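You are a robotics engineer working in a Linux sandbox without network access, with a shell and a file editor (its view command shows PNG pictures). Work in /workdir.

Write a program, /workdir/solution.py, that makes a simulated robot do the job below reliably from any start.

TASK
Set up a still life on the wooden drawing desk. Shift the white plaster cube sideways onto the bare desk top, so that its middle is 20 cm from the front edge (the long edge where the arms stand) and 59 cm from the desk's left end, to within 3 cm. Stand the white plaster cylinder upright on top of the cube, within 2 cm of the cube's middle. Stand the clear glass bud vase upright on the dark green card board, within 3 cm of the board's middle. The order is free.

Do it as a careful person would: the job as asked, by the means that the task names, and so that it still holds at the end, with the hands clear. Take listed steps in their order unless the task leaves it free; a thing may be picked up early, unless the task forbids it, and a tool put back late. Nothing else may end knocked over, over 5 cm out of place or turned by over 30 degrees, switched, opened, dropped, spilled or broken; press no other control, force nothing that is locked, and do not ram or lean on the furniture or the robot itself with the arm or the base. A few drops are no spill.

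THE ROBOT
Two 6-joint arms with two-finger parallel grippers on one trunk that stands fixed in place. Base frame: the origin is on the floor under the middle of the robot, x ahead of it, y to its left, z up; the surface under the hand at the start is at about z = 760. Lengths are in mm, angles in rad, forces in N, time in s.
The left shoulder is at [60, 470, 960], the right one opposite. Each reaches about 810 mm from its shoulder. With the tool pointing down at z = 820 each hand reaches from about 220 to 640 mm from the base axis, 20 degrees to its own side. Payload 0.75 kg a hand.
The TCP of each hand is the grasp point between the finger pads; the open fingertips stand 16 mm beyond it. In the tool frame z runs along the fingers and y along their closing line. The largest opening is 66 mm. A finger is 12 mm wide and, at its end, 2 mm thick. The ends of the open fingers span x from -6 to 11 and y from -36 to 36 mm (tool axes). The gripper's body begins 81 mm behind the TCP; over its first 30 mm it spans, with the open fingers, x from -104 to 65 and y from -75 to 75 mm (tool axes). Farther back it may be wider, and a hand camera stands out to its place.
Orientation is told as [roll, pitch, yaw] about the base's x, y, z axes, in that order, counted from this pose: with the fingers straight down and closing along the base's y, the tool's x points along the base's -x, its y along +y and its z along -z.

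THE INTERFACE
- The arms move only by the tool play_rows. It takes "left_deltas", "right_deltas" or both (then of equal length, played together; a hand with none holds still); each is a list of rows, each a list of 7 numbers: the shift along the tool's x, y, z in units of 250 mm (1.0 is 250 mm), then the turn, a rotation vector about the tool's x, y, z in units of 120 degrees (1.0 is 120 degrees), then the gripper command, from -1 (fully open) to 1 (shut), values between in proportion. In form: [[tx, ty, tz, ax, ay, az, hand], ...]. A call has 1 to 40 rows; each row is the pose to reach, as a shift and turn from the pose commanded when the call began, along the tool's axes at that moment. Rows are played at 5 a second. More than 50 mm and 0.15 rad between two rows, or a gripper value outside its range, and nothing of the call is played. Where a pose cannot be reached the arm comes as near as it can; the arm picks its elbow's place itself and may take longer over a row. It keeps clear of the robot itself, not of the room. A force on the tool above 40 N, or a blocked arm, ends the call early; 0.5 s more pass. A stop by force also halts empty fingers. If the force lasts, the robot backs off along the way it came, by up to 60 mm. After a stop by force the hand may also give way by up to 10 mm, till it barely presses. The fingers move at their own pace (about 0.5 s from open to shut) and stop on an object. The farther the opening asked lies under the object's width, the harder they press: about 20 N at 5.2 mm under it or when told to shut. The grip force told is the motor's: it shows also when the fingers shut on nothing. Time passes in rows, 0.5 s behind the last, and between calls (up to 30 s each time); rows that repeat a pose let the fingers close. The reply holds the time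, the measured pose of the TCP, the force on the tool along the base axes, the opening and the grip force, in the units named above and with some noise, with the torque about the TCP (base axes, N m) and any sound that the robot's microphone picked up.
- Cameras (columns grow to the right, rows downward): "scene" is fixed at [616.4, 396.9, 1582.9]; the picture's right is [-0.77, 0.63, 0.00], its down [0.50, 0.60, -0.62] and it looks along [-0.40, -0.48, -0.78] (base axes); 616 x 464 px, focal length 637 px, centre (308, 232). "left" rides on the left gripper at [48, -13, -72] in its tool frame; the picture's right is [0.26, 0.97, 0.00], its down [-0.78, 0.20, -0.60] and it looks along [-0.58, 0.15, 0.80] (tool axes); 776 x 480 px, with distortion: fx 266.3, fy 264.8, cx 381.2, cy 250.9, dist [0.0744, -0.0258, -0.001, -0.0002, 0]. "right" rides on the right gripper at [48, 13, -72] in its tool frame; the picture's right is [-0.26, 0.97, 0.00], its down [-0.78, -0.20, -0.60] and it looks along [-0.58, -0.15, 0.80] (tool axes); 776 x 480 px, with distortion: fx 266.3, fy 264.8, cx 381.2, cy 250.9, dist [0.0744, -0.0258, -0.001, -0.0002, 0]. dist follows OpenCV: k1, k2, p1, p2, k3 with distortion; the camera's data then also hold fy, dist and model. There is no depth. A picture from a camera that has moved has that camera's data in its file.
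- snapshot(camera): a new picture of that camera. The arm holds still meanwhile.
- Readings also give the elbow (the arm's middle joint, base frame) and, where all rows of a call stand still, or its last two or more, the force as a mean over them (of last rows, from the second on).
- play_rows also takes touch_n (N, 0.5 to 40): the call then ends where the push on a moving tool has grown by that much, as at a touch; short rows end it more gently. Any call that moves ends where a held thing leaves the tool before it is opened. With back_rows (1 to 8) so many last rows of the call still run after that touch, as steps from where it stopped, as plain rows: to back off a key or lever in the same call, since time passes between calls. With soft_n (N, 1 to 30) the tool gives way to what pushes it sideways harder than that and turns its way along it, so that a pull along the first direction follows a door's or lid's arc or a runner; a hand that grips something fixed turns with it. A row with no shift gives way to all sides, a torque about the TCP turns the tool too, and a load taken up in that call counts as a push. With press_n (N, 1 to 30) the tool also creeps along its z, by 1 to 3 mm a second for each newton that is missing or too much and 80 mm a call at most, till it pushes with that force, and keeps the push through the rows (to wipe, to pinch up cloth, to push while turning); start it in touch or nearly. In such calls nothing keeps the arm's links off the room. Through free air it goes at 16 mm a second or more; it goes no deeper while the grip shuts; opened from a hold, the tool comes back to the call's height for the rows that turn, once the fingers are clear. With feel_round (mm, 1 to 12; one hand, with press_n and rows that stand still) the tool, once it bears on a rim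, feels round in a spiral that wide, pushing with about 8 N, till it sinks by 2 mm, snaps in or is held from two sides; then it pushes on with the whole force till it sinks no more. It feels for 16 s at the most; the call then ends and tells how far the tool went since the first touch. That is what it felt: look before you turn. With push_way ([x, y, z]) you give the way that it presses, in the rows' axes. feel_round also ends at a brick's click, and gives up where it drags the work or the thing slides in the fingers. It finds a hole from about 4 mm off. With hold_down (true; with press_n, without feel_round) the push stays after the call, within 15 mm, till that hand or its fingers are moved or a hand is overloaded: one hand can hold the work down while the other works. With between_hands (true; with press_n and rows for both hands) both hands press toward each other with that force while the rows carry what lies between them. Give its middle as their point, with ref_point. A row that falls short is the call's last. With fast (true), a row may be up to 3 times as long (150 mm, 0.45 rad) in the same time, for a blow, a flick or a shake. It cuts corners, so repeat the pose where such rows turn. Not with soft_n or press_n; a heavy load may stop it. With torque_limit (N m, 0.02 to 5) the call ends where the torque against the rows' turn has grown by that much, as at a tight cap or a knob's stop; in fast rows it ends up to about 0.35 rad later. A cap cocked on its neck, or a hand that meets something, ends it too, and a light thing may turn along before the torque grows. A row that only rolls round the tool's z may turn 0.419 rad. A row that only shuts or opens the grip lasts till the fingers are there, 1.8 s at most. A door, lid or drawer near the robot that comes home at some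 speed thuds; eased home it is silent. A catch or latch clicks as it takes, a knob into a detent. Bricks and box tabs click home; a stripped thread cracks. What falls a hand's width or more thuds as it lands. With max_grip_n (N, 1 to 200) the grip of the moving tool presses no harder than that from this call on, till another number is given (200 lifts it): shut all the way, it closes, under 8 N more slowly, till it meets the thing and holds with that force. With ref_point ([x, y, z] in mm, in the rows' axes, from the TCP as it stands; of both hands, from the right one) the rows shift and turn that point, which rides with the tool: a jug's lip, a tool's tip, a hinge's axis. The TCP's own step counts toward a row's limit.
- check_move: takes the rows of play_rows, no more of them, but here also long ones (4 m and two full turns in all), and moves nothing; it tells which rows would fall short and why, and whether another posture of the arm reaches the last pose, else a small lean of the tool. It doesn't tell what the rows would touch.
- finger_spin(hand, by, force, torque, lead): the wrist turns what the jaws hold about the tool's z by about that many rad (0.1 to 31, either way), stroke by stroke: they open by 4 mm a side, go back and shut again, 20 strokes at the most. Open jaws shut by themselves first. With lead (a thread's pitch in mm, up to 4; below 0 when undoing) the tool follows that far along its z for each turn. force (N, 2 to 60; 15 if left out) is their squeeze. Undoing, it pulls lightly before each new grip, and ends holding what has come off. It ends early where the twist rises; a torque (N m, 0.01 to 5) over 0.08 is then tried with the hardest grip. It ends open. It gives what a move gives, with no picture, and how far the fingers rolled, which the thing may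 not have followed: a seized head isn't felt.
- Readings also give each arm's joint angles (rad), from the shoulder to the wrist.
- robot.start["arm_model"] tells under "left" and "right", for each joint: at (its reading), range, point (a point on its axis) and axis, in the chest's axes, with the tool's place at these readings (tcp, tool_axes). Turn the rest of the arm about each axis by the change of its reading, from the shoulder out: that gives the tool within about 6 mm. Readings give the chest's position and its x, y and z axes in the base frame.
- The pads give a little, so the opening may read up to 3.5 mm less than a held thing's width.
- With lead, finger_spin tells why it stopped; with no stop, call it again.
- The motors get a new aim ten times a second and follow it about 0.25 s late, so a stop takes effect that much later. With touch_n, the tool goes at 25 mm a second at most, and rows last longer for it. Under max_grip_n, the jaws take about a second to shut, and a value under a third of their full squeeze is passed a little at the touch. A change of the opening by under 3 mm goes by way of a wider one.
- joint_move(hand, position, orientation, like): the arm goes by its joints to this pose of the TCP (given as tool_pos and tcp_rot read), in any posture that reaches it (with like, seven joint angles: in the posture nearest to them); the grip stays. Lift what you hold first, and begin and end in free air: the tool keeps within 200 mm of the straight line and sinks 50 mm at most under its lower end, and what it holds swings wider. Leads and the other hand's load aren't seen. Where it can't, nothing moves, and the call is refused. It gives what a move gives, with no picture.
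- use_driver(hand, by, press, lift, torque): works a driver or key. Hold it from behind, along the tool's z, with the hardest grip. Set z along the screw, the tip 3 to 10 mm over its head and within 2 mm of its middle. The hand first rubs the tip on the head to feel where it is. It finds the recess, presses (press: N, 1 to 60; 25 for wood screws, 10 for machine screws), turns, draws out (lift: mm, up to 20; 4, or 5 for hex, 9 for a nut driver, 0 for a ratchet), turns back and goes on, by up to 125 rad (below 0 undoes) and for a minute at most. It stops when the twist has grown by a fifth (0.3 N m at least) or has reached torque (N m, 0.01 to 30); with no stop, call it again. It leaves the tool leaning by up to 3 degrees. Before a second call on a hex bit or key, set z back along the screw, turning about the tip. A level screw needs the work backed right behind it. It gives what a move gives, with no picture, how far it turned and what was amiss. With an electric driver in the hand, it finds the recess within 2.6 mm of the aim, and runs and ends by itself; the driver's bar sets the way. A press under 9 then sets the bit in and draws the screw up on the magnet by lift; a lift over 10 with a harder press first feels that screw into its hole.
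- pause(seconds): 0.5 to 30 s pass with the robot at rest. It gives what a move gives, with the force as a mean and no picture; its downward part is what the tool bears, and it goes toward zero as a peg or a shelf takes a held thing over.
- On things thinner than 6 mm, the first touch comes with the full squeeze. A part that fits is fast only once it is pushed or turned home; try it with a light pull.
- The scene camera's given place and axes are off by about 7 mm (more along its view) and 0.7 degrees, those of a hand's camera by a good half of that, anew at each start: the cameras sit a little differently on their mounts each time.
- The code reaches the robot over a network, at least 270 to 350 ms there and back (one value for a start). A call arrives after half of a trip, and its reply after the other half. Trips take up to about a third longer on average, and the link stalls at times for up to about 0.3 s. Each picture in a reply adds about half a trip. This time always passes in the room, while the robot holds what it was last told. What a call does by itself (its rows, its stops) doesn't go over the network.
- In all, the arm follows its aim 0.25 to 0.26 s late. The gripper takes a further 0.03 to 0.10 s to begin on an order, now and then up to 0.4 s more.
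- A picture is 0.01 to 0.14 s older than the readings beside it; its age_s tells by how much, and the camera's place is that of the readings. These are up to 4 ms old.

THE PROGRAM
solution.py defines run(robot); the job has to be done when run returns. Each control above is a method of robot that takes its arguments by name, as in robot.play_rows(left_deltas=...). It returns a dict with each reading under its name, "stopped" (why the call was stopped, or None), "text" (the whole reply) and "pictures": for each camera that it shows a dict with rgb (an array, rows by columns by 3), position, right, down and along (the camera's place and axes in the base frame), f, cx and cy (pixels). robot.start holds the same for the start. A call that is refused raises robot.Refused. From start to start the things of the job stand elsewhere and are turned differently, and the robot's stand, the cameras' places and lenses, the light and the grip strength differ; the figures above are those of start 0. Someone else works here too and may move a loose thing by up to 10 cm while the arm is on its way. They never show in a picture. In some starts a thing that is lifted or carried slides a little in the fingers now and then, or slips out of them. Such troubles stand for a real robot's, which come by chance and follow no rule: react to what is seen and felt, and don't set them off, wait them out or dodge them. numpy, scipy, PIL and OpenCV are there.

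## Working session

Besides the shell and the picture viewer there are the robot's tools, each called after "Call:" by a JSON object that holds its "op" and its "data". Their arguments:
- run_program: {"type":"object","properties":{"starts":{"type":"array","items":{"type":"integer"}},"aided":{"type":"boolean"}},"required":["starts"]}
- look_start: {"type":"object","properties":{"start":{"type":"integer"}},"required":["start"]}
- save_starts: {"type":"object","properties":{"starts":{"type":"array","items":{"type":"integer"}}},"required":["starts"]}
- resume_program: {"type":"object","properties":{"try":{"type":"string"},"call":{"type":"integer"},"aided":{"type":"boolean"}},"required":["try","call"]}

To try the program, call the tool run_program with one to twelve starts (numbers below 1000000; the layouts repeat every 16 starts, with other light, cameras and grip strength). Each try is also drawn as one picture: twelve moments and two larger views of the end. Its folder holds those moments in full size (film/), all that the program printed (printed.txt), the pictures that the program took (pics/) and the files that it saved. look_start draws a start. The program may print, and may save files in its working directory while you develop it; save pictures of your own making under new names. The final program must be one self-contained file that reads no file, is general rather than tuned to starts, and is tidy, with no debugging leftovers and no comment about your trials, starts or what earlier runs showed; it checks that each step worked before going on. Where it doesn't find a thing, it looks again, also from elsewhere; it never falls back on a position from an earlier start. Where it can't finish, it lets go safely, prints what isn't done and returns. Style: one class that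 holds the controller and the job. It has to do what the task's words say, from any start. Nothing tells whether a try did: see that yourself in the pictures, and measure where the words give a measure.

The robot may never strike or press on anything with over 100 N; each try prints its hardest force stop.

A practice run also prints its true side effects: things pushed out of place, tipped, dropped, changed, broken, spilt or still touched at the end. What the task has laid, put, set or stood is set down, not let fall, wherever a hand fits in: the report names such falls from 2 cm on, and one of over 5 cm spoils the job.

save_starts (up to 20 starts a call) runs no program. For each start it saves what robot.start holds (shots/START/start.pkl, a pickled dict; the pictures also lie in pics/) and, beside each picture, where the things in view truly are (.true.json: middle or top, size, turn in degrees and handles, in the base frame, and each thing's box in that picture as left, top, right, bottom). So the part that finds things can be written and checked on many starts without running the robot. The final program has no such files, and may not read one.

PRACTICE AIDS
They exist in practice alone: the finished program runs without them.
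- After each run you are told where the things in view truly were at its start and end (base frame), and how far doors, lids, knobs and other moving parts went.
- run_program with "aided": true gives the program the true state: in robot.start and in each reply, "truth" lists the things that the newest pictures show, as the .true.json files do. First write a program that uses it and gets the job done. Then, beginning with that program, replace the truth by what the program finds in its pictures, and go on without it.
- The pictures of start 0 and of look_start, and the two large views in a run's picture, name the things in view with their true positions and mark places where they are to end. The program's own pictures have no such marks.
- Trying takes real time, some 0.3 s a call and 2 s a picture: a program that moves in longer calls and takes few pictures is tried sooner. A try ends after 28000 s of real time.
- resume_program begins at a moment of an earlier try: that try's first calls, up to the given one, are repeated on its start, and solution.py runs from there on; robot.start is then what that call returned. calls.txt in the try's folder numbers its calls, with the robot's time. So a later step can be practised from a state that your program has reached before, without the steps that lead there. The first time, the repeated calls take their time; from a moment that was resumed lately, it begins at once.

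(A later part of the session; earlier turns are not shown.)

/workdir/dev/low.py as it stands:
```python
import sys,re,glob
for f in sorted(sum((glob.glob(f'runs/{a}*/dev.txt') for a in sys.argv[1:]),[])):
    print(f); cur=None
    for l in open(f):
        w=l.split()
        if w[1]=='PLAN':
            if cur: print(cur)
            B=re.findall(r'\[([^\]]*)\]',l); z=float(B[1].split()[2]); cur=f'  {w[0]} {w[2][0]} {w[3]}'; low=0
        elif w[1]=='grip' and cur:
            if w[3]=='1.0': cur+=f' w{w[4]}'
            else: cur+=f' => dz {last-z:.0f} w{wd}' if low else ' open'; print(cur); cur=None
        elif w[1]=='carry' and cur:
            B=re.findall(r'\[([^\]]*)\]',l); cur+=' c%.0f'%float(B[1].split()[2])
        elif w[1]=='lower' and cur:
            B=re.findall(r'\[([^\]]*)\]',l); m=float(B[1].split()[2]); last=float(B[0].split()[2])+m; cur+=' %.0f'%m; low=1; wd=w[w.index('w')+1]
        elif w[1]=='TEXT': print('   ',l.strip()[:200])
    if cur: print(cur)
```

Call:
{"op": "run_program", "data": {"starts": [1,10,11,12,13,14]}}

```text
start 1: the program ran to its end; ended at 268 s after 123 calls; force stops 0; side effects: none; picture: runs/008_start1/film.png
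truly, at the start (base frame, mm): plaster cube middle [480.0, -160.0, 792.0], turned -90.0 degrees; desk front strip top [405.0, -115.0, 760.0], turned -90.0 degrees; plaster cylinder middle [384.0, 106.0, 810.0], turned 166.0 degrees; bud vase middle [525.0, 202.0, 835.0], turned -16.0 degrees; mount board middle [480.0, -160.0, 761.0], turned -90.0 degrees; push pin middle [605.0, 154.0, 773.0], turned -90.0 degrees; push pin middle [588.0, -79.0, 773.0], turned -90.0 degrees
truly, at the end (base frame, mm): plaster cube middle [472.0, -19.0, 790.0], turned -92.0 degrees; desk front strip top [405.0, -115.0, 760.0], turned -90.0 degrees; plaster cylinder middle [472.0, -19.0, 870.0], turned 175.0 degrees; bud vase middle [476.0, -158.0, 837.0], turned -27.0 degrees; mount board middle [480.0, -160.0, 761.0], turned -90.0 degrees; block magnet middle [613.0, 386.0, 763.0], turned -66.0 degrees; tool drawer middle [475.0, -420.0, 665.0], slid to 0.0 (shut 0.0, open 300.0); push pin middle [588.0, -211.0, 773.0], turned -90.0 degrees; wing nut middle [630.0, 517.0, 816.0], turned -90.0 degrees; washer middle [630.0, 517.0, 804.0], turned -90.0 degrees; washer middle [630.0, 517.0, 802.0], turned -90.0 degrees; hex lock nut middle [630.0, 517.0, 797.0], turned -90.0 degrees; pen drawer middle [475.0, 190.0, 665.0], slid to 0.0 (shut 0.0, open 300.0)
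truly, parts that move: pen drawer slides from 0 (shut) to 300 (open) mm: 0 at the start, 0 to 0 on the way, 0 at the end; tool drawer slides from 0 (shut) to 300 (open) mm: 0 at the start, 0 to 0 on the way, 0 at the end
The still life is set up.

start 10: the program ran to its end; ended at 291 s after 129 calls; force stops 0; side effects: none; picture: runs/008_start10/film.png
truly, at the start (base frame, mm): plaster cube middle [480.0, -110.0, 792.0], turned -90.0 degrees; desk front strip top [405.0, -65.0, 760.0], turned -90.0 degrees; plaster cylinder middle [359.0, 129.0, 810.0], turned 62.0 degrees; bud vase middle [494.0, 193.0, 835.0], turned 145.0 degrees; mount board middle [480.0, -110.0, 761.0], turned -90.0 degrees; push pin middle [605.0, 204.0, 773.0], turned -90.0 degrees; push pin middle [588.0, -161.0, 773.0], turned -90.0 degrees; push pin middle [588.0, -29.0, 773.0], turned -90.0 degrees; eraser middle [650.0, 45.0, 766.0], turned -20.0 degrees
truly, at the end (base frame, mm): plaster cube middle [472.0, 32.0, 790.0], turned -91.0 degrees; desk front strip top [405.0, -65.0, 760.0], turned -90.0 degrees; plaster cylinder middle [473.0, 32.0, 870.0], turned 67.0 degrees; bud vase middle [476.0, -109.0, 837.0], turned 148.0 degrees; mount board middle [480.0, -110.0, 761.0], turned -90.0 degrees; tool drawer middle [475.0, -370.0, 665.0], slid to 0.0 (shut 0.0, open 300.0); block magnet middle [613.0, 436.0, 763.0], turned -66.0 degrees; pen drawer middle [475.0, 240.0, 665.0], slid to 0.0 (shut 0.0, open 300.0); push pin middle [605.0, 204.0, 773.0], turned -90.0 degrees; push pin middle [588.0, -161.0, 773.0], turned -90.0 degrees; wing nut middle [630.0, 567.0, 816.0], turned -90.0 degrees; washer middle [630.0, 567.0, 804.0], turned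 -90.0 degrees; washer middle [630.0, 567.0, 802.0], turned -90.0 degrees; hex lock nut middle [630.0, 567.0, 797.0], turned -90.0 degrees
truly, parts that move: tool drawer slides from 0 (shut) to 300 (open) mm: 0 at the start, 0 to 0 on the way, 0 at the end; pen drawer slides from 0 (shut) to 300 (open) mm: 0 at the start, 0 to 0 on the way, 0 at the end
The still life is set up.

start 11: the program ran to its end; ended at 240 s after 105 calls; force stops 0; side effects: plaster cylinder tipped; picture: runs/008_start11/film.png
truly, at the start (base frame, mm): plaster cube middle [430.0, -110.0, 792.0], turned -90.0 degrees; desk front strip top [355.0, -65.0, 760.0], turned -90.0 degrees; plaster cylinder middle [312.0, 140.0, 810.0], turned -86.0 degrees; bud vase middle [474.0, 121.0, 835.0], turned -29.0 degrees; mount board middle [430.0, -110.0, 761.0], turned -90.0 degrees; push pin middle [538.0, -161.0, 773.0], turned -90.0 degrees; push pin middle [538.0, -29.0, 773.0], turned -90.0 degrees; pencil study sheet middle [635.0, -95.0, 760.0], its own corners [[530.0, -21.0, 760.0], [530.0, -169.0, 760.0], [740.0, -169.0, 760.0], [740.0, -21.0, 760.0]], 100% lying open; eraser middle [600.0, 45.0, 766.0], turned -20.0 degrees; push pin middle [555.0, 203.0, 773.0], turned -90.0 degrees
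truly, at the end (base frame, mm): plaster cube middle [422.0, 27.0, 790.0], turned -90.0 degrees; desk front strip top [355.0, -65.0, 760.0], turned -90.0 degrees; plaster cylinder middle [434.0, 257.0, 787.0], turned -99.0 degrees; bud vase middle [429.0, -112.0, 837.0], turned -26.0 degrees; mount board middle [430.0, -110.0, 761.0], turned -90.0 degrees; push pin middle [538.0, -29.0, 773.0], turned -90.0 degrees; push pin middle [555.0, 203.0, 773.0], turned -90.0 degrees; eraser middle [600.0, 45.0, 766.0], turned -20.0 degrees; push pin middle [538.0, -161.0, 773.0], turned -90.0 degrees; pencil study sheet middle [635.0, -95.0, 760.0], its own corners [[530.0, -21.0, 760.0], [530.0, -169.0, 760.0], [740.0, -169.0, 760.0], [740.0, -21.0, 760.0]], 100% lying open; push pin middle [731.0, 57.0, 769.0], turned 160.0 degrees; pin dish middle [740.0, 50.0, 767.0], turned -90.0 degrees; push pin middle [732.0, -29.0, 773.0], turned -90.0 degrees; push pin middle [749.0, 43.0, 769.0], turned 15.0 degrees; mount board middle [550.0, -585.0, 761.0], turned -87.0 degrees
truly, parts that move: pen drawer slides from 0 (shut) to 300 (open) mm: 0 at the start, 0 to 0 on the way, 0 at the end
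Trouble: the right arm was stopped: stopped in row 11 (right hand): the held thing left the tool; the commanded pose is now the measured one.
Trouble: the left arm was stopped: stopped in row 11 (left hand): the held thing left the tool; the commanded pose is now the measured one.
Trouble: there is no safe way to move the cylinder.
Trouble: there is no safe way to move the cylinder.
Not done: cylinder

start 12: the program ran to its end; ended at 225 s after 105 calls; force stops 0; side effects: none; picture: runs/008_start12/film.png
truly, at the start (base frame, mm): plaster cube middle [430.0, -160.0, 792.0], turned -90.0 degrees; desk front strip top [355.0, -115.0, 760.0], turned -90.0 degrees; plaster cylinder middle [395.0, 194.0, 810.0], turned -27.0 degrees; bud vase middle [427.0, 93.0, 835.0], turned 52.0 degrees; mount board middle [430.0, -160.0, 761.0], turned -90.0 degrees; push pin middle [555.0, 153.0, 773.0], turned -90.0 degrees; push pin middle [538.0, -211.0, 773.0], turned -90.0 degrees; push pin middle [538.0, -79.0, 773.0], turned -90.0 degrees; eraser middle [600.0, -5.0, 766.0], turned -20.0 degrees; pencil study sheet middle [635.0, -145.0, 760.0], its own corners [[530.0, -71.0, 760.0], [530.0, -219.0, 760.0], [740.0, -219.0, 760.0], [740.0, -71.0, 760.0]], 100% lying open
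truly, at the end (base frame, mm): plaster cube middle [422.0, -19.0, 790.0], turned -93.0 degrees; desk front strip top [355.0, -115.0, 760.0], turned -90.0 degrees; plaster cylinder middle [426.0, -22.0, 870.0], turned -27.0 degrees; bud vase middle [430.0, -159.0, 837.0], turned 53.0 degrees; mount board middle [430.0, -160.0, 761.0], turned -90.0 degrees; push pin middle [538.0, -211.0, 773.0], turned -90.0 degrees; block magnet middle [563.0, 386.0, 763.0], turned -66.0 degrees; wing nut middle [580.0, 517.0, 816.0], turned -90.0 degrees; washer middle [580.0, 517.0, 804.0], turned -90.0 degrees; washer middle [580.0, 517.0, 802.0], turned -90.0 degrees; hex lock nut middle [580.0, 517.0, 797.0], turned -90.0 degrees; push pin middle [555.0, 153.0, 773.0], turned -90.0 degrees; spare sheet middle [660.0, -385.0, 760.0], its own corners [[509.0, -284.0, 760.0], [514.0, -494.0, 760.0], [811.0, -486.0, 760.0], [806.0, -276.0, 760.0]], 100% lying open; push pin middle [538.0, -79.0, 773.0], turned -90.0 degrees; mount board middle [550.0, -635.0, 761.0], turned -87.0 degrees
The still life is set up.

start 13: the program crashed; ended at 187 s after 75 calls; force stops 2, the hardest at 40 N; side effects: vase is still touched; picture: runs/008_start13/film.png
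truly, at the start (base frame, mm): plaster cube middle [430.0, -160.0, 792.0], turned -90.0 degrees; desk front strip top [355.0, -115.0, 760.0], turned -90.0 degrees; plaster cylinder middle [323.0, 17.0, 810.0], turned 60.0 degrees; bud vase middle [422.0, 97.0, 835.0], turned -99.0 degrees; mount board middle [430.0, -160.0, 761.0], turned -90.0 degrees; push pin middle [555.0, 154.0, 773.0], turned -90.0 degrees; push pin middle [538.0, -79.0, 773.0], turned -90.0 degrees; eraser middle [600.0, -5.0, 766.0], turned -20.0 degrees; push pin middle [538.0, -211.0, 773.0], turned -90.0 degrees; pencil study sheet middle [635.0, -145.0, 760.0], its own corners [[530.0, -71.0, 760.0], [530.0, -219.0, 760.0], [740.0, -219.0, 760.0], [740.0, -71.0, 760.0]], 100% lying open
truly, at the end (base frame, mm): plaster cube middle [422.0, -17.0, 790.0], turned -66.0 degrees; plaster cylinder middle [323.0, 17.0, 810.0], turned 60.0 degrees; bud vase middle [440.0, 96.0, 850.0], turned -99.0 degrees; mount board middle [430.0, -160.0, 761.0], turned -90.0 degrees; push pin middle [555.0, 154.0, 773.0], turned -90.0 degrees; eraser middle [600.0, -5.0, 766.0], turned -20.0 degrees; push pin middle [538.0, -79.0, 773.0], turned -90.0 degrees; push pin middle [731.0, 7.0, 769.0], turned 160.0 degrees; pencil study sheet middle [635.0, -145.0, 760.0], its own corners [[530.0, -71.0, 760.0], [530.0, -219.0, 760.0], [740.0, -219.0, 760.0], [740.0, -71.0, 760.0]], 100% lying open; pin dish middle [740.0, 0.0, 767.0], turned -90.0 degrees; block magnet middle [563.0, 386.0, 763.0], turned -66.0 degrees; push pin middle [538.0, -211.0, 773.0], turned -90.0 degrees; push pin middle [749.0, -7.0, 769.0], turned 15.0 degrees; push pin middle [732.0, -79.0, 773.0], turned -90.0 degrees; sketch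 sheet middle [725.0, 275.0, 760.0], its own corners [[550.0, 389.0, 760.0], [550.0, 150.0, 760.0], [900.0, 150.0, 760.0], [900.0, 400.0, 760.0]], 100% lying open; wing nut middle [580.0, 517.0, 816.0], turned -90.0 degrees
 ~~~~~~~~~~^^^^^^^^^^^^^^^^^^^^^^^^^^^^^^^^^^^
  File "solution.py", line 295, in drive
    self.play(hand, rows + rows[-1:])
    ~~~~~~~~~^^^^^^^^^^^^^^^^^^^^^^^^
  File "solution.py", line 1088, in play
    try: super().play(hand, rows, **k)
         ~~~~~~~~~~~~^^^^^^^^^^^^^^^^^
  File "solution.py", line 274, in play
    raise RuntimeError(f"the {hand} arm was stopped: {reply['stopped']}")
RuntimeError: the right arm was stopped: stopped in row 4 (right hand): the force on the tool passed its limit at 40 N (the readings are from after the stop); the commanded pose is now the measured one

During handling of the above exception, another exception occurred:

Traceback (most recent call last):
  File "solution.py", line 1101, in run
    try: s.work()
         ~~~~~~^^
  File "solution.py", line 1046, in work
    self.let_go()
    ~~~~~~~~~~~^^
  File "solution.py", line 1095, in let_go
    s.say('LETGO'); super().let_go()
                    ~~~~~~~~~~~~~~^^
  File "solution.py", line 986, in let_go
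    self.lower(hand, self.grip_poses(self.held, np.r_[spot, 0], False, here[3:]))
    ~~~~~~~~~~^^^^^^^^^^^^^^^^^^^^^^^^^^^^^^^^^^^^^^^^^^^^^^^^^^^^^^^^^^^^^^^^^^^
  File "solution.py", line 956, in lower
    pressed = max(pressed + min(self.move(hand, pose)[2], 5) - 1, 0)
                                ~~~~~~~~~^^^^^^^^^^^^
  File "solution.py", line 310, in move
    self.follow(hand, [pose], speed)
    ~~~~~~~~~~~^^^^^^^^^^^^^^^^^^^^^
  File "solution.py", line 1080, in follow
    try: super().follow(hand, poses, speed)
         ~~~~~~~~~~~~~~^^^^^^^^^^^^^^^^^^^^
  File "solution.py", line 305, in follow
    self.drive(hand, self.joints_for(hand, rows))
    ~~~~~~~~~~^^^^^^^^^^^^^^^^^^^^^^^^^^^^^^^^^^^
  File "solution.py", line 295, in drive
    self.play(hand, rows + rows[-1:])
    ~~~~~~~~~^^^^^^^^^^^^^^^^^^^^^^^^
  File "solution.py", line 1088, in play
    try: super().play(hand, rows, **k)
         ~~~~~~~~~~~~^^^^^^^^^^^^^^^^^
  File "solution.py", line 274, in play
    raise RuntimeError(f"the {hand} arm was stopped: {reply['stopped']}")
RuntimeError: the right arm was stopped: stopped in row 4 (right hand): the force on the tool passed its limit at 40 N (the readings are from after the stop); the commanded pose is now the measured one

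start 14: the program ran to its end; ended at 312 s after 143 calls; force stops 0; side effects: none; picture: runs/008_start14/film.png
truly, at the start (base frame, mm): plaster cube middle [480.0, -160.0, 792.0], turned -90.0 degrees; desk front strip top [405.0, -115.0, 760.0], turned -90.0 degrees; plaster cylinder middle [404.0, 125.0, 810.0], turned 92.0 degrees; bud vase middle [500.0, 176.0, 835.0], turned -175.0 degrees; mount board middle [480.0, -160.0, 761.0], turned -90.0 degrees; push pin middle [588.0, -211.0, 773.0], turned -90.0 degrees; push pin middle [588.0, -79.0, 773.0], turned -90.0 degrees
truly, at the end (base frame, mm): plaster cube middle [473.0, -19.0, 790.0], turned -91.0 degrees; desk front strip top [405.0, -115.0, 760.0], turned -90.0 degrees; plaster cylinder middle [473.0, -21.0, 870.0], turned 96.0 degrees; bud vase middle [477.0, -160.0, 837.0], turned -177.0 degrees; mount board middle [480.0, -160.0, 761.0], turned -90.0 degrees; block magnet middle [613.0, 386.0, 763.0], turned -66.0 degrees; tool drawer middle [475.0, -420.0, 665.0], slid to 0.0 (shut 0.0, open 300.0); wing nut middle [630.0, 517.0, 816.0], turned -90.0 degrees; push pin middle [588.0, -211.0, 773.0], turned -90.0 degrees; washer middle [630.0, 517.0, 804.0], turned -90.0 degrees; washer middle [630.0, 517.0, 802.0], turned -90.0 degrees; hex lock nut middle [630.0, 517.0, 797.0], turned -90.0 degrees; pen drawer middle [475.0, 190.0, 665.0], slid to 0.0 (shut 0.0, open 300.0); push pin middle [605.0, 154.0, 773.0], turned -90.0 degrees
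truly, parts that move: pen drawer slides from 0 (shut) to 300 (open) mm: 0 at the start, 0 to 0 on the way, 0 at the end; tool drawer slides from 0 (shut) to 300 (open) mm: 0 at the start, 0 to 0 on the way, 0 at the end
Trouble: the cylinder is not seen where it was.
The still life is set up.
```

```bash
cd /workdir && python3 dev/low.py 008 | cut -c1-130; grep -v -E "conf  |DISC" runs/008_start13/dev.txt | grep -A22 "PLAN right vase" | cut -c1-190; grep -v -E "conf  |DISC  NO" runs/008_start11/dev.txt | cut -d'#' -f1 | grep -A30 "PLAN left cyl" | tail -22| cut -c1-150; grep -E "PLAN" runs/008_start11/dev.txt
```

```text
runs/008_start1/dev.txt
  50 r cube w59.7 c-6 c-0 c0 -2 1 1 -2 1 -2 2 4 5 => dz 3 w59.7
  102 l cylinder w53.0 c-5 c-0 c-0 1 -1 -1 -2 -0 1 5 5 => dz 4 w52.7
  155 l vase w17.4 c-4 c0 c0 3 -0 0 -1 0 1 -1 0 3 5 5 => dz -2 w17.0
    255 TEXT ["right hand out of reach, approached as far as the arm can: row 1 (row 1: the arm can't take that pose from this pos
  211 r vase w17.1 c-10 c3 c-0 2 5 5 5 => dz 33 w20.3
runs/008_start10/dev.txt
  61 r cube w59.4 c-9 c1 c1 -9 10 -2 3 -7 6 -4 5 5 => dz -1 w59.4
  114 l cylinder w53.0 c-4 c-0 c-0 -1 -5 2 -1 1 2 2 5 5 => dz 1 w53.1
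  172 l vase w17.0 c-5 c0 c0 -0 1 0 0 -0 0 -0 5 5 => dz 2 w16.8
  224 r vase w16.7 c-10 c-2 c6 -2 2 -2 1 1 -2 -0 2 5 5 => dz 3 w16.7
runs/008_start11/dev.txt
    87 TEXT ['stopped in row 11 (right hand): the held thing left the tool; the commanded pose is now the measured one']
  60 r cube w59.5 c-7 c1 c7 open
  93 r cube w59.6 c-7 c-1 c4 -0 1 -1 1 -1 -2 1 1 2 5 5 => dz 0 w59.6
  151 l vase w16.8 c-7 c0 c-1 -4 -0 -2 3 3 -3 4 5 => dz 2 w16.7
    232 TEXT ['stopped in row 11 (left hand): the held thing left the tool; the commanded pose is now the measured one']
  207 l cylinder w53.3 c-4 c1 c-11 open
runs/008_start12/dev.txt
  56 r cube w59.4 c-5 c0 c-0 -0 1 0 0 -1 -0 0 5 4 => dz 1 w59.4
  107 r vase w17.1 c-12 c1 c7 -1 -0 0 0 0 0 -1 1 1 5 5 => dz -1 w17.1
  164 l cylinder w53.1 c-4 c0 c-1 -4 -0 3 2 -2 1 -2 3 5 => dz -3 w53.1
runs/008_start13/dev.txt
    93 TEXT ['stopped in row 11 (right hand): the held thing left the tool; the commanded pose is now the measured one']
  62 r cube w59.5 c-4 c0 c-8 open
  98 r cube w59.3 c-7 c1 c0 -1 1 0 -0 0 -1 1 4 5 => dz 2 w59.3
    183 TEXT ['stops so far: 1, the hardest at 40 N', 'stopped in row 4 (right hand): the force on the tool passed its limit at 40
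    185 TEXT ['stops so far: 1, the hardest at 40 N']
    187 TEXT ['stops so far: 2, the hardest at 40 N', 'stopped in row 4 (right hand): the force on the tool passed its limit at 40
  159 r vase w16.7 c-11 c2 c-5 -9
runs/008_start14/dev.txt
  59 r cube w59.6 c-6 c3 c-2 -1 1 -0 -1 2 -0 -1 5 5 => dz -0 w59.6
  114 l cylinder open
  135 l cylinder w53.0 c-8 c0 c3 -8 3 2 -3 3 3 -3 4 5 => dz -0 w53.0
  187 l vase w17.0 c-3 c1 c2 0 -1 3 -2 2 -0 -0 -0 1 5 4 => dz -3 w17.0
  243 r vase w17.0 c-10 c2 c1 1 -1 -1 -1 1 0 1 2 4 5 => dz 0 w17.0
159 PLAN right vase [428.51  95.08 877.25   1.     0.52] [ 435.59 -161.29  879.25    1.2     0.52] mid [552.05 -63.11 936.25   1.1    0.52] cost 3.50
164 travel r [393.  40. 990.] miss [-0.5 -0.7  2.8] Fz -6.6 w 65.9 # [-1, -1, -1, -1, 1, 1] [1, 1, -1, -1, 1, 1] [1.6, -9.4, 9.1, -5.5, -7.1, -0.9]
164 LOOK 20 right [393.21  39.8  992.58   1.     0.53]
168 take r [413.  70. 929.] miss [ 1.9 -1.4 -0.2] Fz -2.4 w 65.9 # [1, 1, -1, -1, 1, 1] [-1, 1, -1, -1, -1, 1] [-4.9, 2.3, -4.6, 5.3, 5.8, -5.1]
168 LOOK 21 right [414.74  68.05 928.77   1.     0.52]
170 take r [413.  70. 929.] miss [-0.3  1.2 -0.9] Fz -3.6 w 65.9 # [-1, 1, -1, -1, -1, 1] [1, 1, -1, -1, -1, 1] [2.5, 5.1, -6.4, -4.5, 1.7, 7.7]
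173 take r [423.  86. 896.] miss [-0.6  0.1 -1. ] Fz -2.1 w 65.9 # [1, 1, -1, -1, -1, 1] [-1, 1, -1, 1, -1, -1] [-0.4, 0.2, 2.7, 5.4, -2.0, -7.1]
175 take r [429.  95. 877.] miss [ 1.  -1.1  0.7] Fz -1.9 w 65.9 # [-1, 1, -1, 1, -1, -1] [-1, 1, -1, -1, 1, 1] [-0.0, 2.3, -8.5, -9.0, 11.8, 10.1]
177 grip right 1.0 16.7 31.8 [430.32  94.35 877.76   0.99   0.52]
180 carry r [429.  95. 914.] miss [ -3.3  -0.3 -11.1] Fz -10.6 w 16.7 # [-1, 1, -1, -1, 1, 1] [1, -1, -1, 1, 1, 1] [1.8, 8.5, 15.3, 8.6, -6.9, -9.9]
181 carry r [429.  95. 914.] miss [ 1.5 -0.8  1.5] Fz -10.8 w 16.7 # [1, -1, -1, 1, 1, 1] [-1, -1, -1, -1, 1, 1] [-1.7, 1.5, -8.0, -3.1, 7.2, 1.0]
183 TEXT ['stops so far: 1, the hardest at 40 N', 'stopped in row 4 (right hand): the force on the tool passed its limit at 40 N (the readings are from after the stop); the commanded pose is
183 carry r [ 436. -161.  916.] miss [  7.2 244.1  -4.7] Fz -2.4 w 16.7 # [-1, -1, -1, -1, 1, 1] [0, 0, 0, 0, 0, 0] [390.6, 636.5, -1094.4, -442.3, 313.1, 884.5]
183 LETGO
185 TEXT ['stops so far: 1, the hardest at 40 N']
185 let_go r [448.  95. 912.] miss [-0.9  0.2 -5.5] Fz -5.8 w 16.7 # [0, 0, 0, 0, 0, 0] [1, 1, -1, -1, 1, 1] [3.0, 19.3, -23.9, -6.7, 17.4, 3.1]
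187 TEXT ['stops so far: 2, the hardest at 40 N', 'stopped in row 4 (right hand): the force on the tool passed its limit at 40 N (the readings are from after the stop); the commanded pose is
187 lower r [448.  95. 901.] miss [-0.8 -0.3 -9.1] Fz 2.4 w 16.7 # [1, 1, -1, -1, 1, 1] [0, 0, 0, 0, 0, 0] [-0.4, 17.4, -8.7, 4.4, 6.3, 1.8]
187 END {'desk': array([229.64, 570.68,  -0.  ]), 'board': array([ 435.98, -161.24,   -0.  ]), 'cube': array([428.53, -19.12,   0.42]), 'cylinder': array([329.43,  15.34,   0.  ]), 'vase': a
216 take l [317. 161. 884.] miss [ 0.6 -0.6 -1.1] Fz 5.6 w 65.5 
216 LOOK 26 left [317.47 160.46 882.64  -1.8    0.35]
219 take l [317. 161. 884.] miss [ 1.1  0.5 -0.1] Fz -2.8 w 65.5 
221 take l [314. 148. 848.] miss [-1.1 -0.4 -0.3] Fz 6.5 w 65.5 
223 take l [312. 141. 827.] miss [ 1.9 -0.8  1.5] Fz 4.8 w 65.5 
226 grip left 1.0 53.3 32.0 [314.31 139.45 829.05  -1.79   0.35]
228 carry l [312. 141. 865.] miss [-1.7  2.3 -3.8] Fz -13.4 w 53.3 
229 carry l [312. 141. 865.] miss [ 0.2 -0.7  0.6] Fz -13.1 w 53.3 
232 TEXT ['stopped in row 11 (left hand): the held thing left the tool; the commanded pose is now the measured one']
232 carry l [422.  30. 925.] miss [-40.   42.4 -10.6] Fz -1.6 w 0.0 
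232 LETGO
235 grip left -1.0 66.0 0.1 [380.83  72.4  914.81  -1.79   0.34]
238 release l [385.  92. 971.] miss [-0.9  0.5  6.6] Fz -9.1 w 66.0 
238 LOOK 27 left [384.37  92.7  977.58  -1.79   0.35]
238 LOOK 28 right [ 294.53 -370.25 1032.2     1.1     0.12]
238 LOOK 29 scene 
238     27 cylinder DISC lying NO s0.93 v0.47 [ 524.48 -270.69    1.59] 
238     28 cylinder DISC lying NO s0.87 v0.48 [ 524.79 -384.55    1.6 ] 
238     29 cylinder DISC lying ok s0.97 v1.00 [432.79 258.94   2.97] [432.79 258.94   2.97]
238 LETGO
238 LETGO
238 END {'desk': array([221.14, 618.02,  -0.  ]), 'board': array([ 428.51, -109.07,    0.  ]), 'cube': array([421.22,  28.07,  -0.01]), 'cylinder': ar
60 PLAN right cube [ 429.7  -109.01  801.37    1.57    0.61] [420.81  28.76 799.37   1.57   0.61] mid [425.26 -70.13 838.37   1.57   0.61] cost 0.82
93 PLAN right cube [424.62 -40.65 801.52   1.57   0.61] [422.51  28.86 799.52   1.57   0.61] mid [423.56 -35.89 838.52   1.57   0.61] cost 0.65
151 PLAN left vase [474.05 122.5  877.7   -1.2    0.61] [ 430.04 -108.23  879.7    -1.2     0.61] mid [542.05  37.13 936.7   -1.2    0.61] cost 2.98
207 PLAN left cylinder [311.87 140.69 827.75  -1.8    0.35] [421.52  29.62 887.75  -1.8    0.35] mid [336.7  115.15 870.19  -1.8    0.35] cost 0.83
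```

View /workdir/runs/008_start13/film.png

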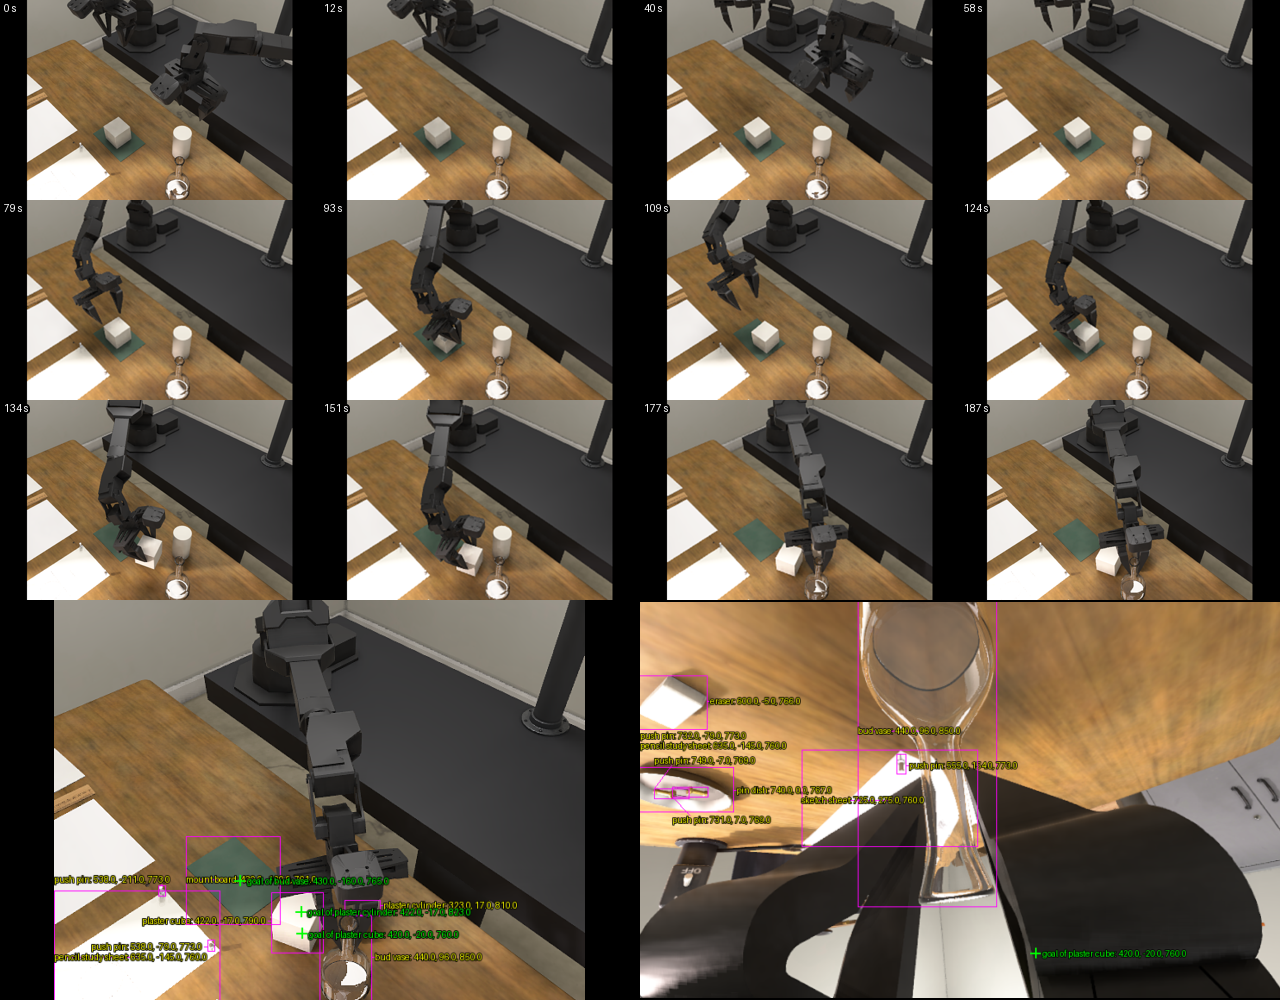

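```bash
cd /workdir && cat build.sh && wc -l src/*.py && cat src/a_head.py src/b_kin.py
```

```text
#!/bin/sh
cd /workdir; cat src/a_head.py src/b_kin.py src/c_vision.py src/d_job.py src/${1:-y_run}.py > solution.py
  193 src/a_head.py
  149 src/b_kin.py
  385 src/c_vision.py
  323 src/d_job.py
    4 src/y_run.py
   54 src/z_dev.py
   42 src/z_explore.py
   16 src/z_id.py
 1166 total
"""Sets up a still life: cube onto the bare desk, cylinder onto the cube, vase onto the board.

Things are found by matching their outlines to the pictures. Each match also feeds a Kalman
filter that holds the arms' joint offsets, so that all motion is given in one true frame.
A tool pose is (x, y, z, yaw, tilt). Lengths are in mm and angles in rad.
"""
from itertools import product
from types import SimpleNamespace

import cv2
import numpy as np
from scipy.spatial.transform import Rotation

HANDS = ("left", "right")
THINGS = ("cube", "vase", "cylinder")
UP = np.array([0.0, 0.0, 1.0])
RAISED = np.array([0.0, 0.0, 1.0, 0.0, 0.0])
DESK_HEIGHT = 760.0
CUBE_FROM_FRONT, CUBE_FROM_LEFT = 200.0, 590.0

CUBE_SIDE = 60.0
BOARD_SIZE = np.array([100.0, 150.0, 2.0])
CYLINDER_PROFILE = [(27.0, 0.0), (27.0, 100.0)]
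VASE_PROFILE = [(32.0, 0.0), (34.0, 15.0), (33.5, 30.0), (31.5, 46.0), (21.0, 65.0),
                (11.0, 81.0), (8.0, 92.0), (7.7, 130.0), (10.5, 150.0)]
VASE_RINGS = [(11.1, 149.3, 1.2)]
FINGER_EDGES = [((15.2, 14.6, -14.0), (9.0, 2.2, 16.0), 24),
                ((8.0, 0.0, 16.0), (0.2, 0.0, 16.0), 6),
                ((-0.8, 0.0, 16.0), (-14.7, 3.8, -24.0), 24)]
GRIPPER_BOXES = np.array([((-9, -43, -5), (14, 43, 16)), ((-17, -56, -30), (20, 56, -5)),
                          ((-35, -75, -81), (35, 75, -30)), ((-110, -75, -230), (65, 75, -81))])

TRAVEL_HEIGHT = DESK_HEIGHT + 230.0
CARRY_HEIGHT = 37.0
CLUTTER_HEIGHT = 22.0
YAWS = np.linspace(-2.2, 2.2, 23)
FAR_LOOK, NEAR_LOOK = 130.0, 60.0
REST = {"left": (300, 370, 1030, -1.15, 0.1), "right": (300, -370, 1030, 1.1, 0.1)}
CORNER_VIEWS = [(350, 440, 1060, 0.0, -0.26), (410, 380, 1080, 0.3, -0.4),
                (350, 540, 1040, 0.3, -0.35)]
DESK_VIEWS = [("left", (350, 400, 1000, -1.05, 0.0)), ("left", (330, 220, 1080, -0.35, 0.05)),
              ("left", (340, 60, 1060, 0.0, -0.15)), ("left", (360, 30, 1020, -0.8, 0.17)),
              ("right", (340, -130, 1060, 0.0, 0.0)), ("right", (380, -40, 1020, 0.8, 0.2)),
              ("right", (430, -250, 1020, 1.2, 0.0)), ("left", (450, 250, 1040, -1.0, 0.0))]

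JOINT_LOW = np.array([-1.6, -2.2, 0.25, -1.7, 0.22, -2.8])
JOINT_HIGH = np.array([1.6, -0.2, 2.5, 1.7, 2.1, 2.8])
JOINT_FRICTION = np.array([0.0025, 0.0185, 0.008, 0.0035, 0.003, 0.003])
JOINT_OFFSET_SIGMA = np.radians([1.0, 0.6, 0.7, 2.6, 1.7, 2.8])
HAND_FLEX_SIGMA = np.array([1.5, 1.5, 1.5, 0.006, 0.006, 0.006])
SCENE_MOUNT_SIGMA = np.array([7.0, 7.0, 7.0, 0.01, 0.01, 0.01])
HAND_MOUNT_SIGMA = np.array([4.0, 4.0, 4.0, 0.005, 0.005, 0.005])
UNKNOWN_PLACE_SIGMA = np.array([60.0, 60.0, 0.3])


def turn(vector):
    """Rotation matrix of a rotation vector."""
    return Rotation.from_rotvec(vector).as_matrix()


def turn_vector(matrix):
    return Rotation.from_matrix(matrix).as_rotvec()


def euler(axes, *angles):
    """Rotation matrices of successive turns about moving axes; the angles may be arrays."""
    angles = np.stack(np.broadcast_arrays(*angles), -1)
    matrices = Rotation.from_euler(axes, angles.reshape(-1, len(axes))).as_matrix()
    return matrices.reshape(*angles.shape[:-1], 3, 3)


def tool_axes(yaw, tilt):
    """Axes of a tool whose fingers point down, swung by tilt toward the heading yaw."""
    return euler("ZY", yaw, np.pi - np.asarray(tilt))


def backed(poses, distance):
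    """Tool poses drawn back along the fingers."""
    poses = np.array(poses, float)
    poses[..., :3] -= distance * tool_axes(poses[..., 3], poses[..., 4])[..., 2]
    return poses


def norm(vectors):
    return np.linalg.norm(vectors, axis=-1)


def unit(vectors):
    return vectors / np.maximum(norm(vectors), 1e-9)[..., None]


def wrap(angle, period=2 * np.pi):
    return (angle + period / 2) % period - period / 2


def grid(*axes):
    return np.stack(np.meshgrid(*axes, indexing="ij"), -1).reshape(-1, len(axes))


def sample(image, pixels):
    """Bilinear values of a float image at an array of (column, row) places."""
    flat = pixels.reshape(-1, 2).astype(np.float32)
    padded = np.pad(flat, ((0, 1024 - len(flat) % 1024), (0, 0))).reshape(-1, 1024, 2)
    values = cv2.remap(image, padded, None, cv2.INTER_LINEAR, borderMode=cv2.BORDER_REPLICATE)
    values = values.reshape(-1, *image.shape[2:])[:len(flat)]
    return values.reshape(*pixels.shape[:-1], *image.shape[2:])


def ramp(values, low, high):
    return np.clip((values - low) / (high - low), 0, 1).astype(np.float32)


def box_edges(low, high, spacing):
    """Edge samples of a box: point, the two faces' normals, sharpness and ring width."""
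    low, high, axes = np.array(low, float), np.array(high, float), np.eye(3)
    middle, half = (low + high) / 2, (high - low) / 2
    for axis, first, second in product(range(3), (-1, 1), (-1, 1)):
        faces = first * axes[axis - 2], second * axes[axis - 1]
        for along in np.linspace(-0.9, 0.9, int(2 * half[axis] / spacing)):
            yield middle + half * (along * axes[axis] + faces[0] + faces[1]), *faces, True, 0.0


def sheet_edges(size):
    """Edge samples of a thin sheet, whose whole border is outline from anywhere above."""
    for point, one, other, *kind in box_edges(size * (-0.5, -0.5, 0), size * (0.5, 0.5, 0.8), 6.0):
        if point[2] > 0:
            yield point, UP, unit(one + other - 50 * UP), *kind


def lathe_edges(profile, rims=False, rings=()):
    """Edge samples of a round body: its smooth side, its rims and its dark rings."""
    def radial(angle):
        return np.array([np.cos(angle), np.sin(angle), 0.0])

    radii, heights = np.transpose(profile)
    step = np.pi / 16
    for angle in np.arange(32) * step:
        for height in np.arange(5.0, heights[-1] - 4, 6.0):
            below, radius, above = np.interp(height + np.array([-3, 0, 3]), heights, radii)
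            faces = [unit(radial(angle + side * step / 2) + (below - above) / 6 * UP)
                     for side in (-1, 1)]
            yield radius * radial(angle) + height * UP, *faces, False, 0.0
        for end, face in ((0, -UP), (-1, UP)) if rims else ():
            yield radii[end] * radial(angle) + heights[end] * UP, radial(angle), face, True, 0.0
        for radius, height, width in rings:
            yield radius * radial(angle) + height * UP, radial(angle), UP, False, width


def shape(edges, material, **measures):
    points, first, second, sharp, ring = (np.array(column) for column in zip(*edges))
    return SimpleNamespace(points=points, faces=(first, second), sharp=sharp, ring=ring,
                           material=material, **measures)


SHAPES = {
    "desk": shape([edge for edge in box_edges((0, -1200, -30), (600, 0, 0), 12.0)
                   if edge[0][2] == 0 and 0 in edge[0][:2]], "wood", period=2 * np.pi, sure=0.7),
    "board": shape(sheet_edges(BOARD_SIZE), "green", period=np.pi, sure=0.8),
    "cube": shape(box_edges((-29.7, -29.7, 0.3), (29.7, 29.7, 59.7), 4.0), "plaster",
                  period=np.pi / 2, radius=42.0, height=60.0, grip_height=40.0, grip_width=60.0,
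                  tolerance=20.0, sure=0.9),
    "cylinder": shape(lathe_edges(CYLINDER_PROFILE, rims=True), "plaster",
                      period=0.0, radius=27.0, height=100.0, grip_height=68.0, grip_width=54.0,
                      tolerance=12.0, sure=0.82),
    "vase": shape(lathe_edges(VASE_PROFILE, rings=VASE_RINGS), "glass",
                  period=0.0, radius=34.5, height=150.0, grip_height=118.0, grip_width=18.0,
                  tolerance=20.0, sure=0.82),
}


class StillLife:
    """The controller and the job. A step that goes wrong raises RuntimeError."""

    def __init__(self, robot):
        self.robot = robot
        self.reading = dict(robot.start)
        self.arms = {hand: self.describe_arm(hand) for hand in HANDS}
        self.known = set()
        self.lying = set()
        self.touched = set()
        self.set_by_hand = set()
        self.held = None

        sigmas = {"scene": SCENE_MOUNT_SIGMA, "top": [4.0], "probe": UNKNOWN_PLACE_SIGMA}
        sigmas.update({hand: np.r_[HAND_FLEX_SIGMA, JOINT_OFFSET_SIGMA] for hand in HANDS})
        sigmas.update({name: UNKNOWN_PLACE_SIGMA for name in SHAPES})
        ends = np.cumsum([len(sigma) for sigma in sigmas.values()])
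        self.slot = {key: np.arange(end - len(sigmas[key]), end) for key, end in zip(sigmas, ends)}
        self.covariance = np.diag(np.concatenate(list(sigmas.values())) ** 2)
        self.state = np.zeros(ends[-1])
        self.state[self.slot["top"]] = DESK_HEIGHT


    # Kinematics

    def describe_arm(self, hand):
        model = self.reading["arm_model"][hand]
        shoulder, elbow, wrist = np.array(model["point"])[[1, 3, 5]]
        position, axes = self.read_pose(hand)
        eye, eye_axes = self.given_camera(self.reading["pictures"][hand])
        return SimpleNamespace(
            shoulder=shoulder + self.reading["chest position"], upper=norm(elbow - shoulder),
            fore=norm(wrist - elbow), tool=norm(model["tcp"] - wrist),
            eye=(eye - position) @ axes, eye_axes=axes.T @ eye_axes, mount=np.zeros(6),
            lag=np.zeros(6), grip=-1.0, last_look=np.zeros(6))

    def read_pose(self, hand):
        roll, pitch, yaw = self.reading[hand + "_tcp_rot"]
        axes = euler("ZYX", yaw, pitch, roll) @ tool_axes(0.0, 0.0)
        return np.array(self.reading[hand + "_tool_pos"], float), axes

    def inverse(self, hand, position, axes):
        """Joint angles (heading, pitch, elbow, roll, bend, roll) that give these tool poses."""
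        arm = self.arms[hand]
        wrist = position - arm.tool * axes[..., 2] - arm.shoulder
        span = norm(wrist)
        cosine = (span ** 2 - arm.upper ** 2 - arm.fore ** 2) / (2 * arm.upper * arm.fore)
        elbow = np.arccos(np.clip(cosine, -1, 1))
        heading = np.arctan2(wrist[..., 1], wrist[..., 0])
        pitch = -np.arcsin(wrist[..., 2] / span) - np.arctan2(
            arm.fore * np.sin(elbow), arm.upper + arm.fore * np.cos(elbow))
        local = np.swapaxes(euler("ZY", heading, pitch + elbow + np.pi / 2), -1, -2) @ axes
        return np.stack([heading, pitch, elbow,
                         np.arctan2(local[..., 1, 2], local[..., 0, 2]),
                         np.arccos(np.clip(local[..., 2, 2], -1, 1)),
                         np.arctan2(local[..., 2, 1], -local[..., 2, 0])], -1)

    def forward(self, hand, joints):
        """Tool position, tool axes and Jacobian at these joint angles."""
        arm = self.arms[hand]
        position, axes, pivots, hinges = arm.shoulder, np.eye(3), [], []
        links = zip((2, 1, 1, 2, 1, 2), joints + [0, np.pi / 2, 0, 0, 0, 0],
                    (0, arm.upper, arm.fore, 0, arm.tool, 0))
        for axis, angle, length in links:
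            pivots.append(position)
            hinges.append(axes[:, axis])
            axes = turn(angle * hinges[-1]) @ axes
            position = position + length * axes[:, 2]
        return position, axes, np.c_[np.cross(hinges, position - np.array(pivots)), hinges].T

    def read_joints(self, hand):
        return self.inverse(hand, *self.read_pose(hand))

    def true_pose(self, hand, joints=None, state=None):
        """Where the tool really is: the readings with the estimated errors put in."""
        joints = self.read_joints(hand) if joints is None else joints
        errors = (self.state if state is None else state)[self.slot[hand]]
        position, axes, _ = self.forward(hand, joints + errors[6:])
        return position + errors[:3], turn(errors[3:6]) @ axes

    def pose(self, hand):
        position, axes = self.true_pose(hand)
        return np.r_[position, np.arctan2(-axes[0, 1], axes[1, 1]), -np.arcsin(axes[2, 0])]

    def joints_for(self, hand, poses):
        """The joint readings at which the tool really has these poses."""
        errors = self.state[self.slot[hand]]
        axes = turn(-errors[3:6]) @ tool_axes(poses[..., 3], poses[..., 4])
        return self.inverse(hand, poses[..., :3] - errors[:3], axes) - errors[6:]

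    def leeway(self, hand, poses):
        """Angle left to the nearest joint limit or singularity; below 0 is out of reach."""
        joints = self.joints_for(hand, poses)
        return np.minimum(joints - JOINT_LOW, JOINT_HIGH - joints).min(-1)

    # Motion

    def play(self, hand, rows, **options):
        reply = self.robot.play_rows(**{hand + "_deltas": np.array(rows, float).tolist()},
                                     **options)
        self.reading.update(reply)
        if reply["stopped"]:
            self.arms[hand].lag = np.zeros(6)
            raise RuntimeError(f"the {hand} arm was stopped: {reply['stopped']}")

    def drive(self, hand, route):
        """Goes through rows of joint angles, each joint's aim led on by what friction takes."""
        arm = self.arms[hand]
        route = list(route)
        while route:
            joints = self.read_joints(hand)
            aim = joints + arm.lag
            origin, frame, _ = self.forward(hand, aim)
            rows = []
            while route and len(rows) < 36:
                moving = np.abs(route[0] - joints) > 0.001
                arm.lag = np.where(moving, np.sign(route[0] - joints) * JOINT_FRICTION, arm.lag)
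                joints = np.where(moving, route.pop(0), joints)
                twist = self.forward(hand, aim)[2] @ (joints + arm.lag - aim)
                parts = 1 + int(max(norm(twist[:3]) / 45, norm(twist[3:]) / 0.13))
                for aim in np.linspace(aim, joints + arm.lag, parts + 1)[1:]:
                    position, axes, _ = self.forward(hand, aim)
                    rows.append([*(position - origin) @ frame / 250,
                                 *turn_vector(frame.T @ axes) / np.radians(120), arm.grip])
            self.play(hand, rows + rows[-1:])

    def follow(self, hand, poses, speed):
        """Moves the tool through true poses, starting and ending gently."""
        poses = np.vstack([self.pose(hand), poses])
        stations = np.r_[0, np.cumsum(norm(np.diff(poses, axis=0) * (1, 1, 1, 250, 250)) + 1e-6)]
        count = int(5 * stations[-1] / speed) + 3
        pace = np.minimum(np.minimum(np.arange(count), np.arange(count)[::-1]) + 0.5, 3)
        passed = np.cumsum(pace) / pace.sum() * stations[-1]
        rows = np.transpose([np.interp(passed, stations, column) for column in poses.T])
        self.drive(hand, self.joints_for(hand, rows))

    def move(self, hand, pose, speed=60.0, within=np.inf):
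        """Moves straight to a pose and corrects until it is that close; returns the miss."""
        for _ in range(4):
            self.follow(hand, [pose], speed)
            miss = self.pose(hand)[:3] - pose[:3]
            if norm(miss) < within:
                break
        return miss

    def travel(self, hand, pose):
        """Takes an empty hand over all things to a pose, with the other one out of the way."""
        here, pose = self.pose(hand), np.array(pose, float)
        other = self.other(hand)
        if abs(self.pose(other)[1]) < 320 and abs(pose[1]) < 320:
            self.travel(other, REST[other])
        ends = np.array([here, pose])
        ends[:, 2] = np.maximum(ends[:, 2], TRAVEL_HEIGHT)
        for end in ends:
            for _ in range(12):
                if self.leeway(hand, end) < 0:
                    end[:2] += 10 * unit(self.arms[hand].shoulder[:2] - end[:2])
        self.follow(hand, [*ends, pose], 150.0)

    @staticmethod
    def other(hand):
        return HANDS[hand == "left"]

    def set_grip(self, hand, command, rows=4):
        """Opens (-1) or shuts (1) the fingers gradually; returns the opening."""
        arm = self.arms[hand]
        commands = [*np.linspace(arm.grip, command, rows + 1)[1:], command, command]
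        arm.grip = command
        self.play(hand, [[0, 0, 0, 0, 0, 0, value] for value in commands])
        return self.reading[hand + "_grip_width"]
```

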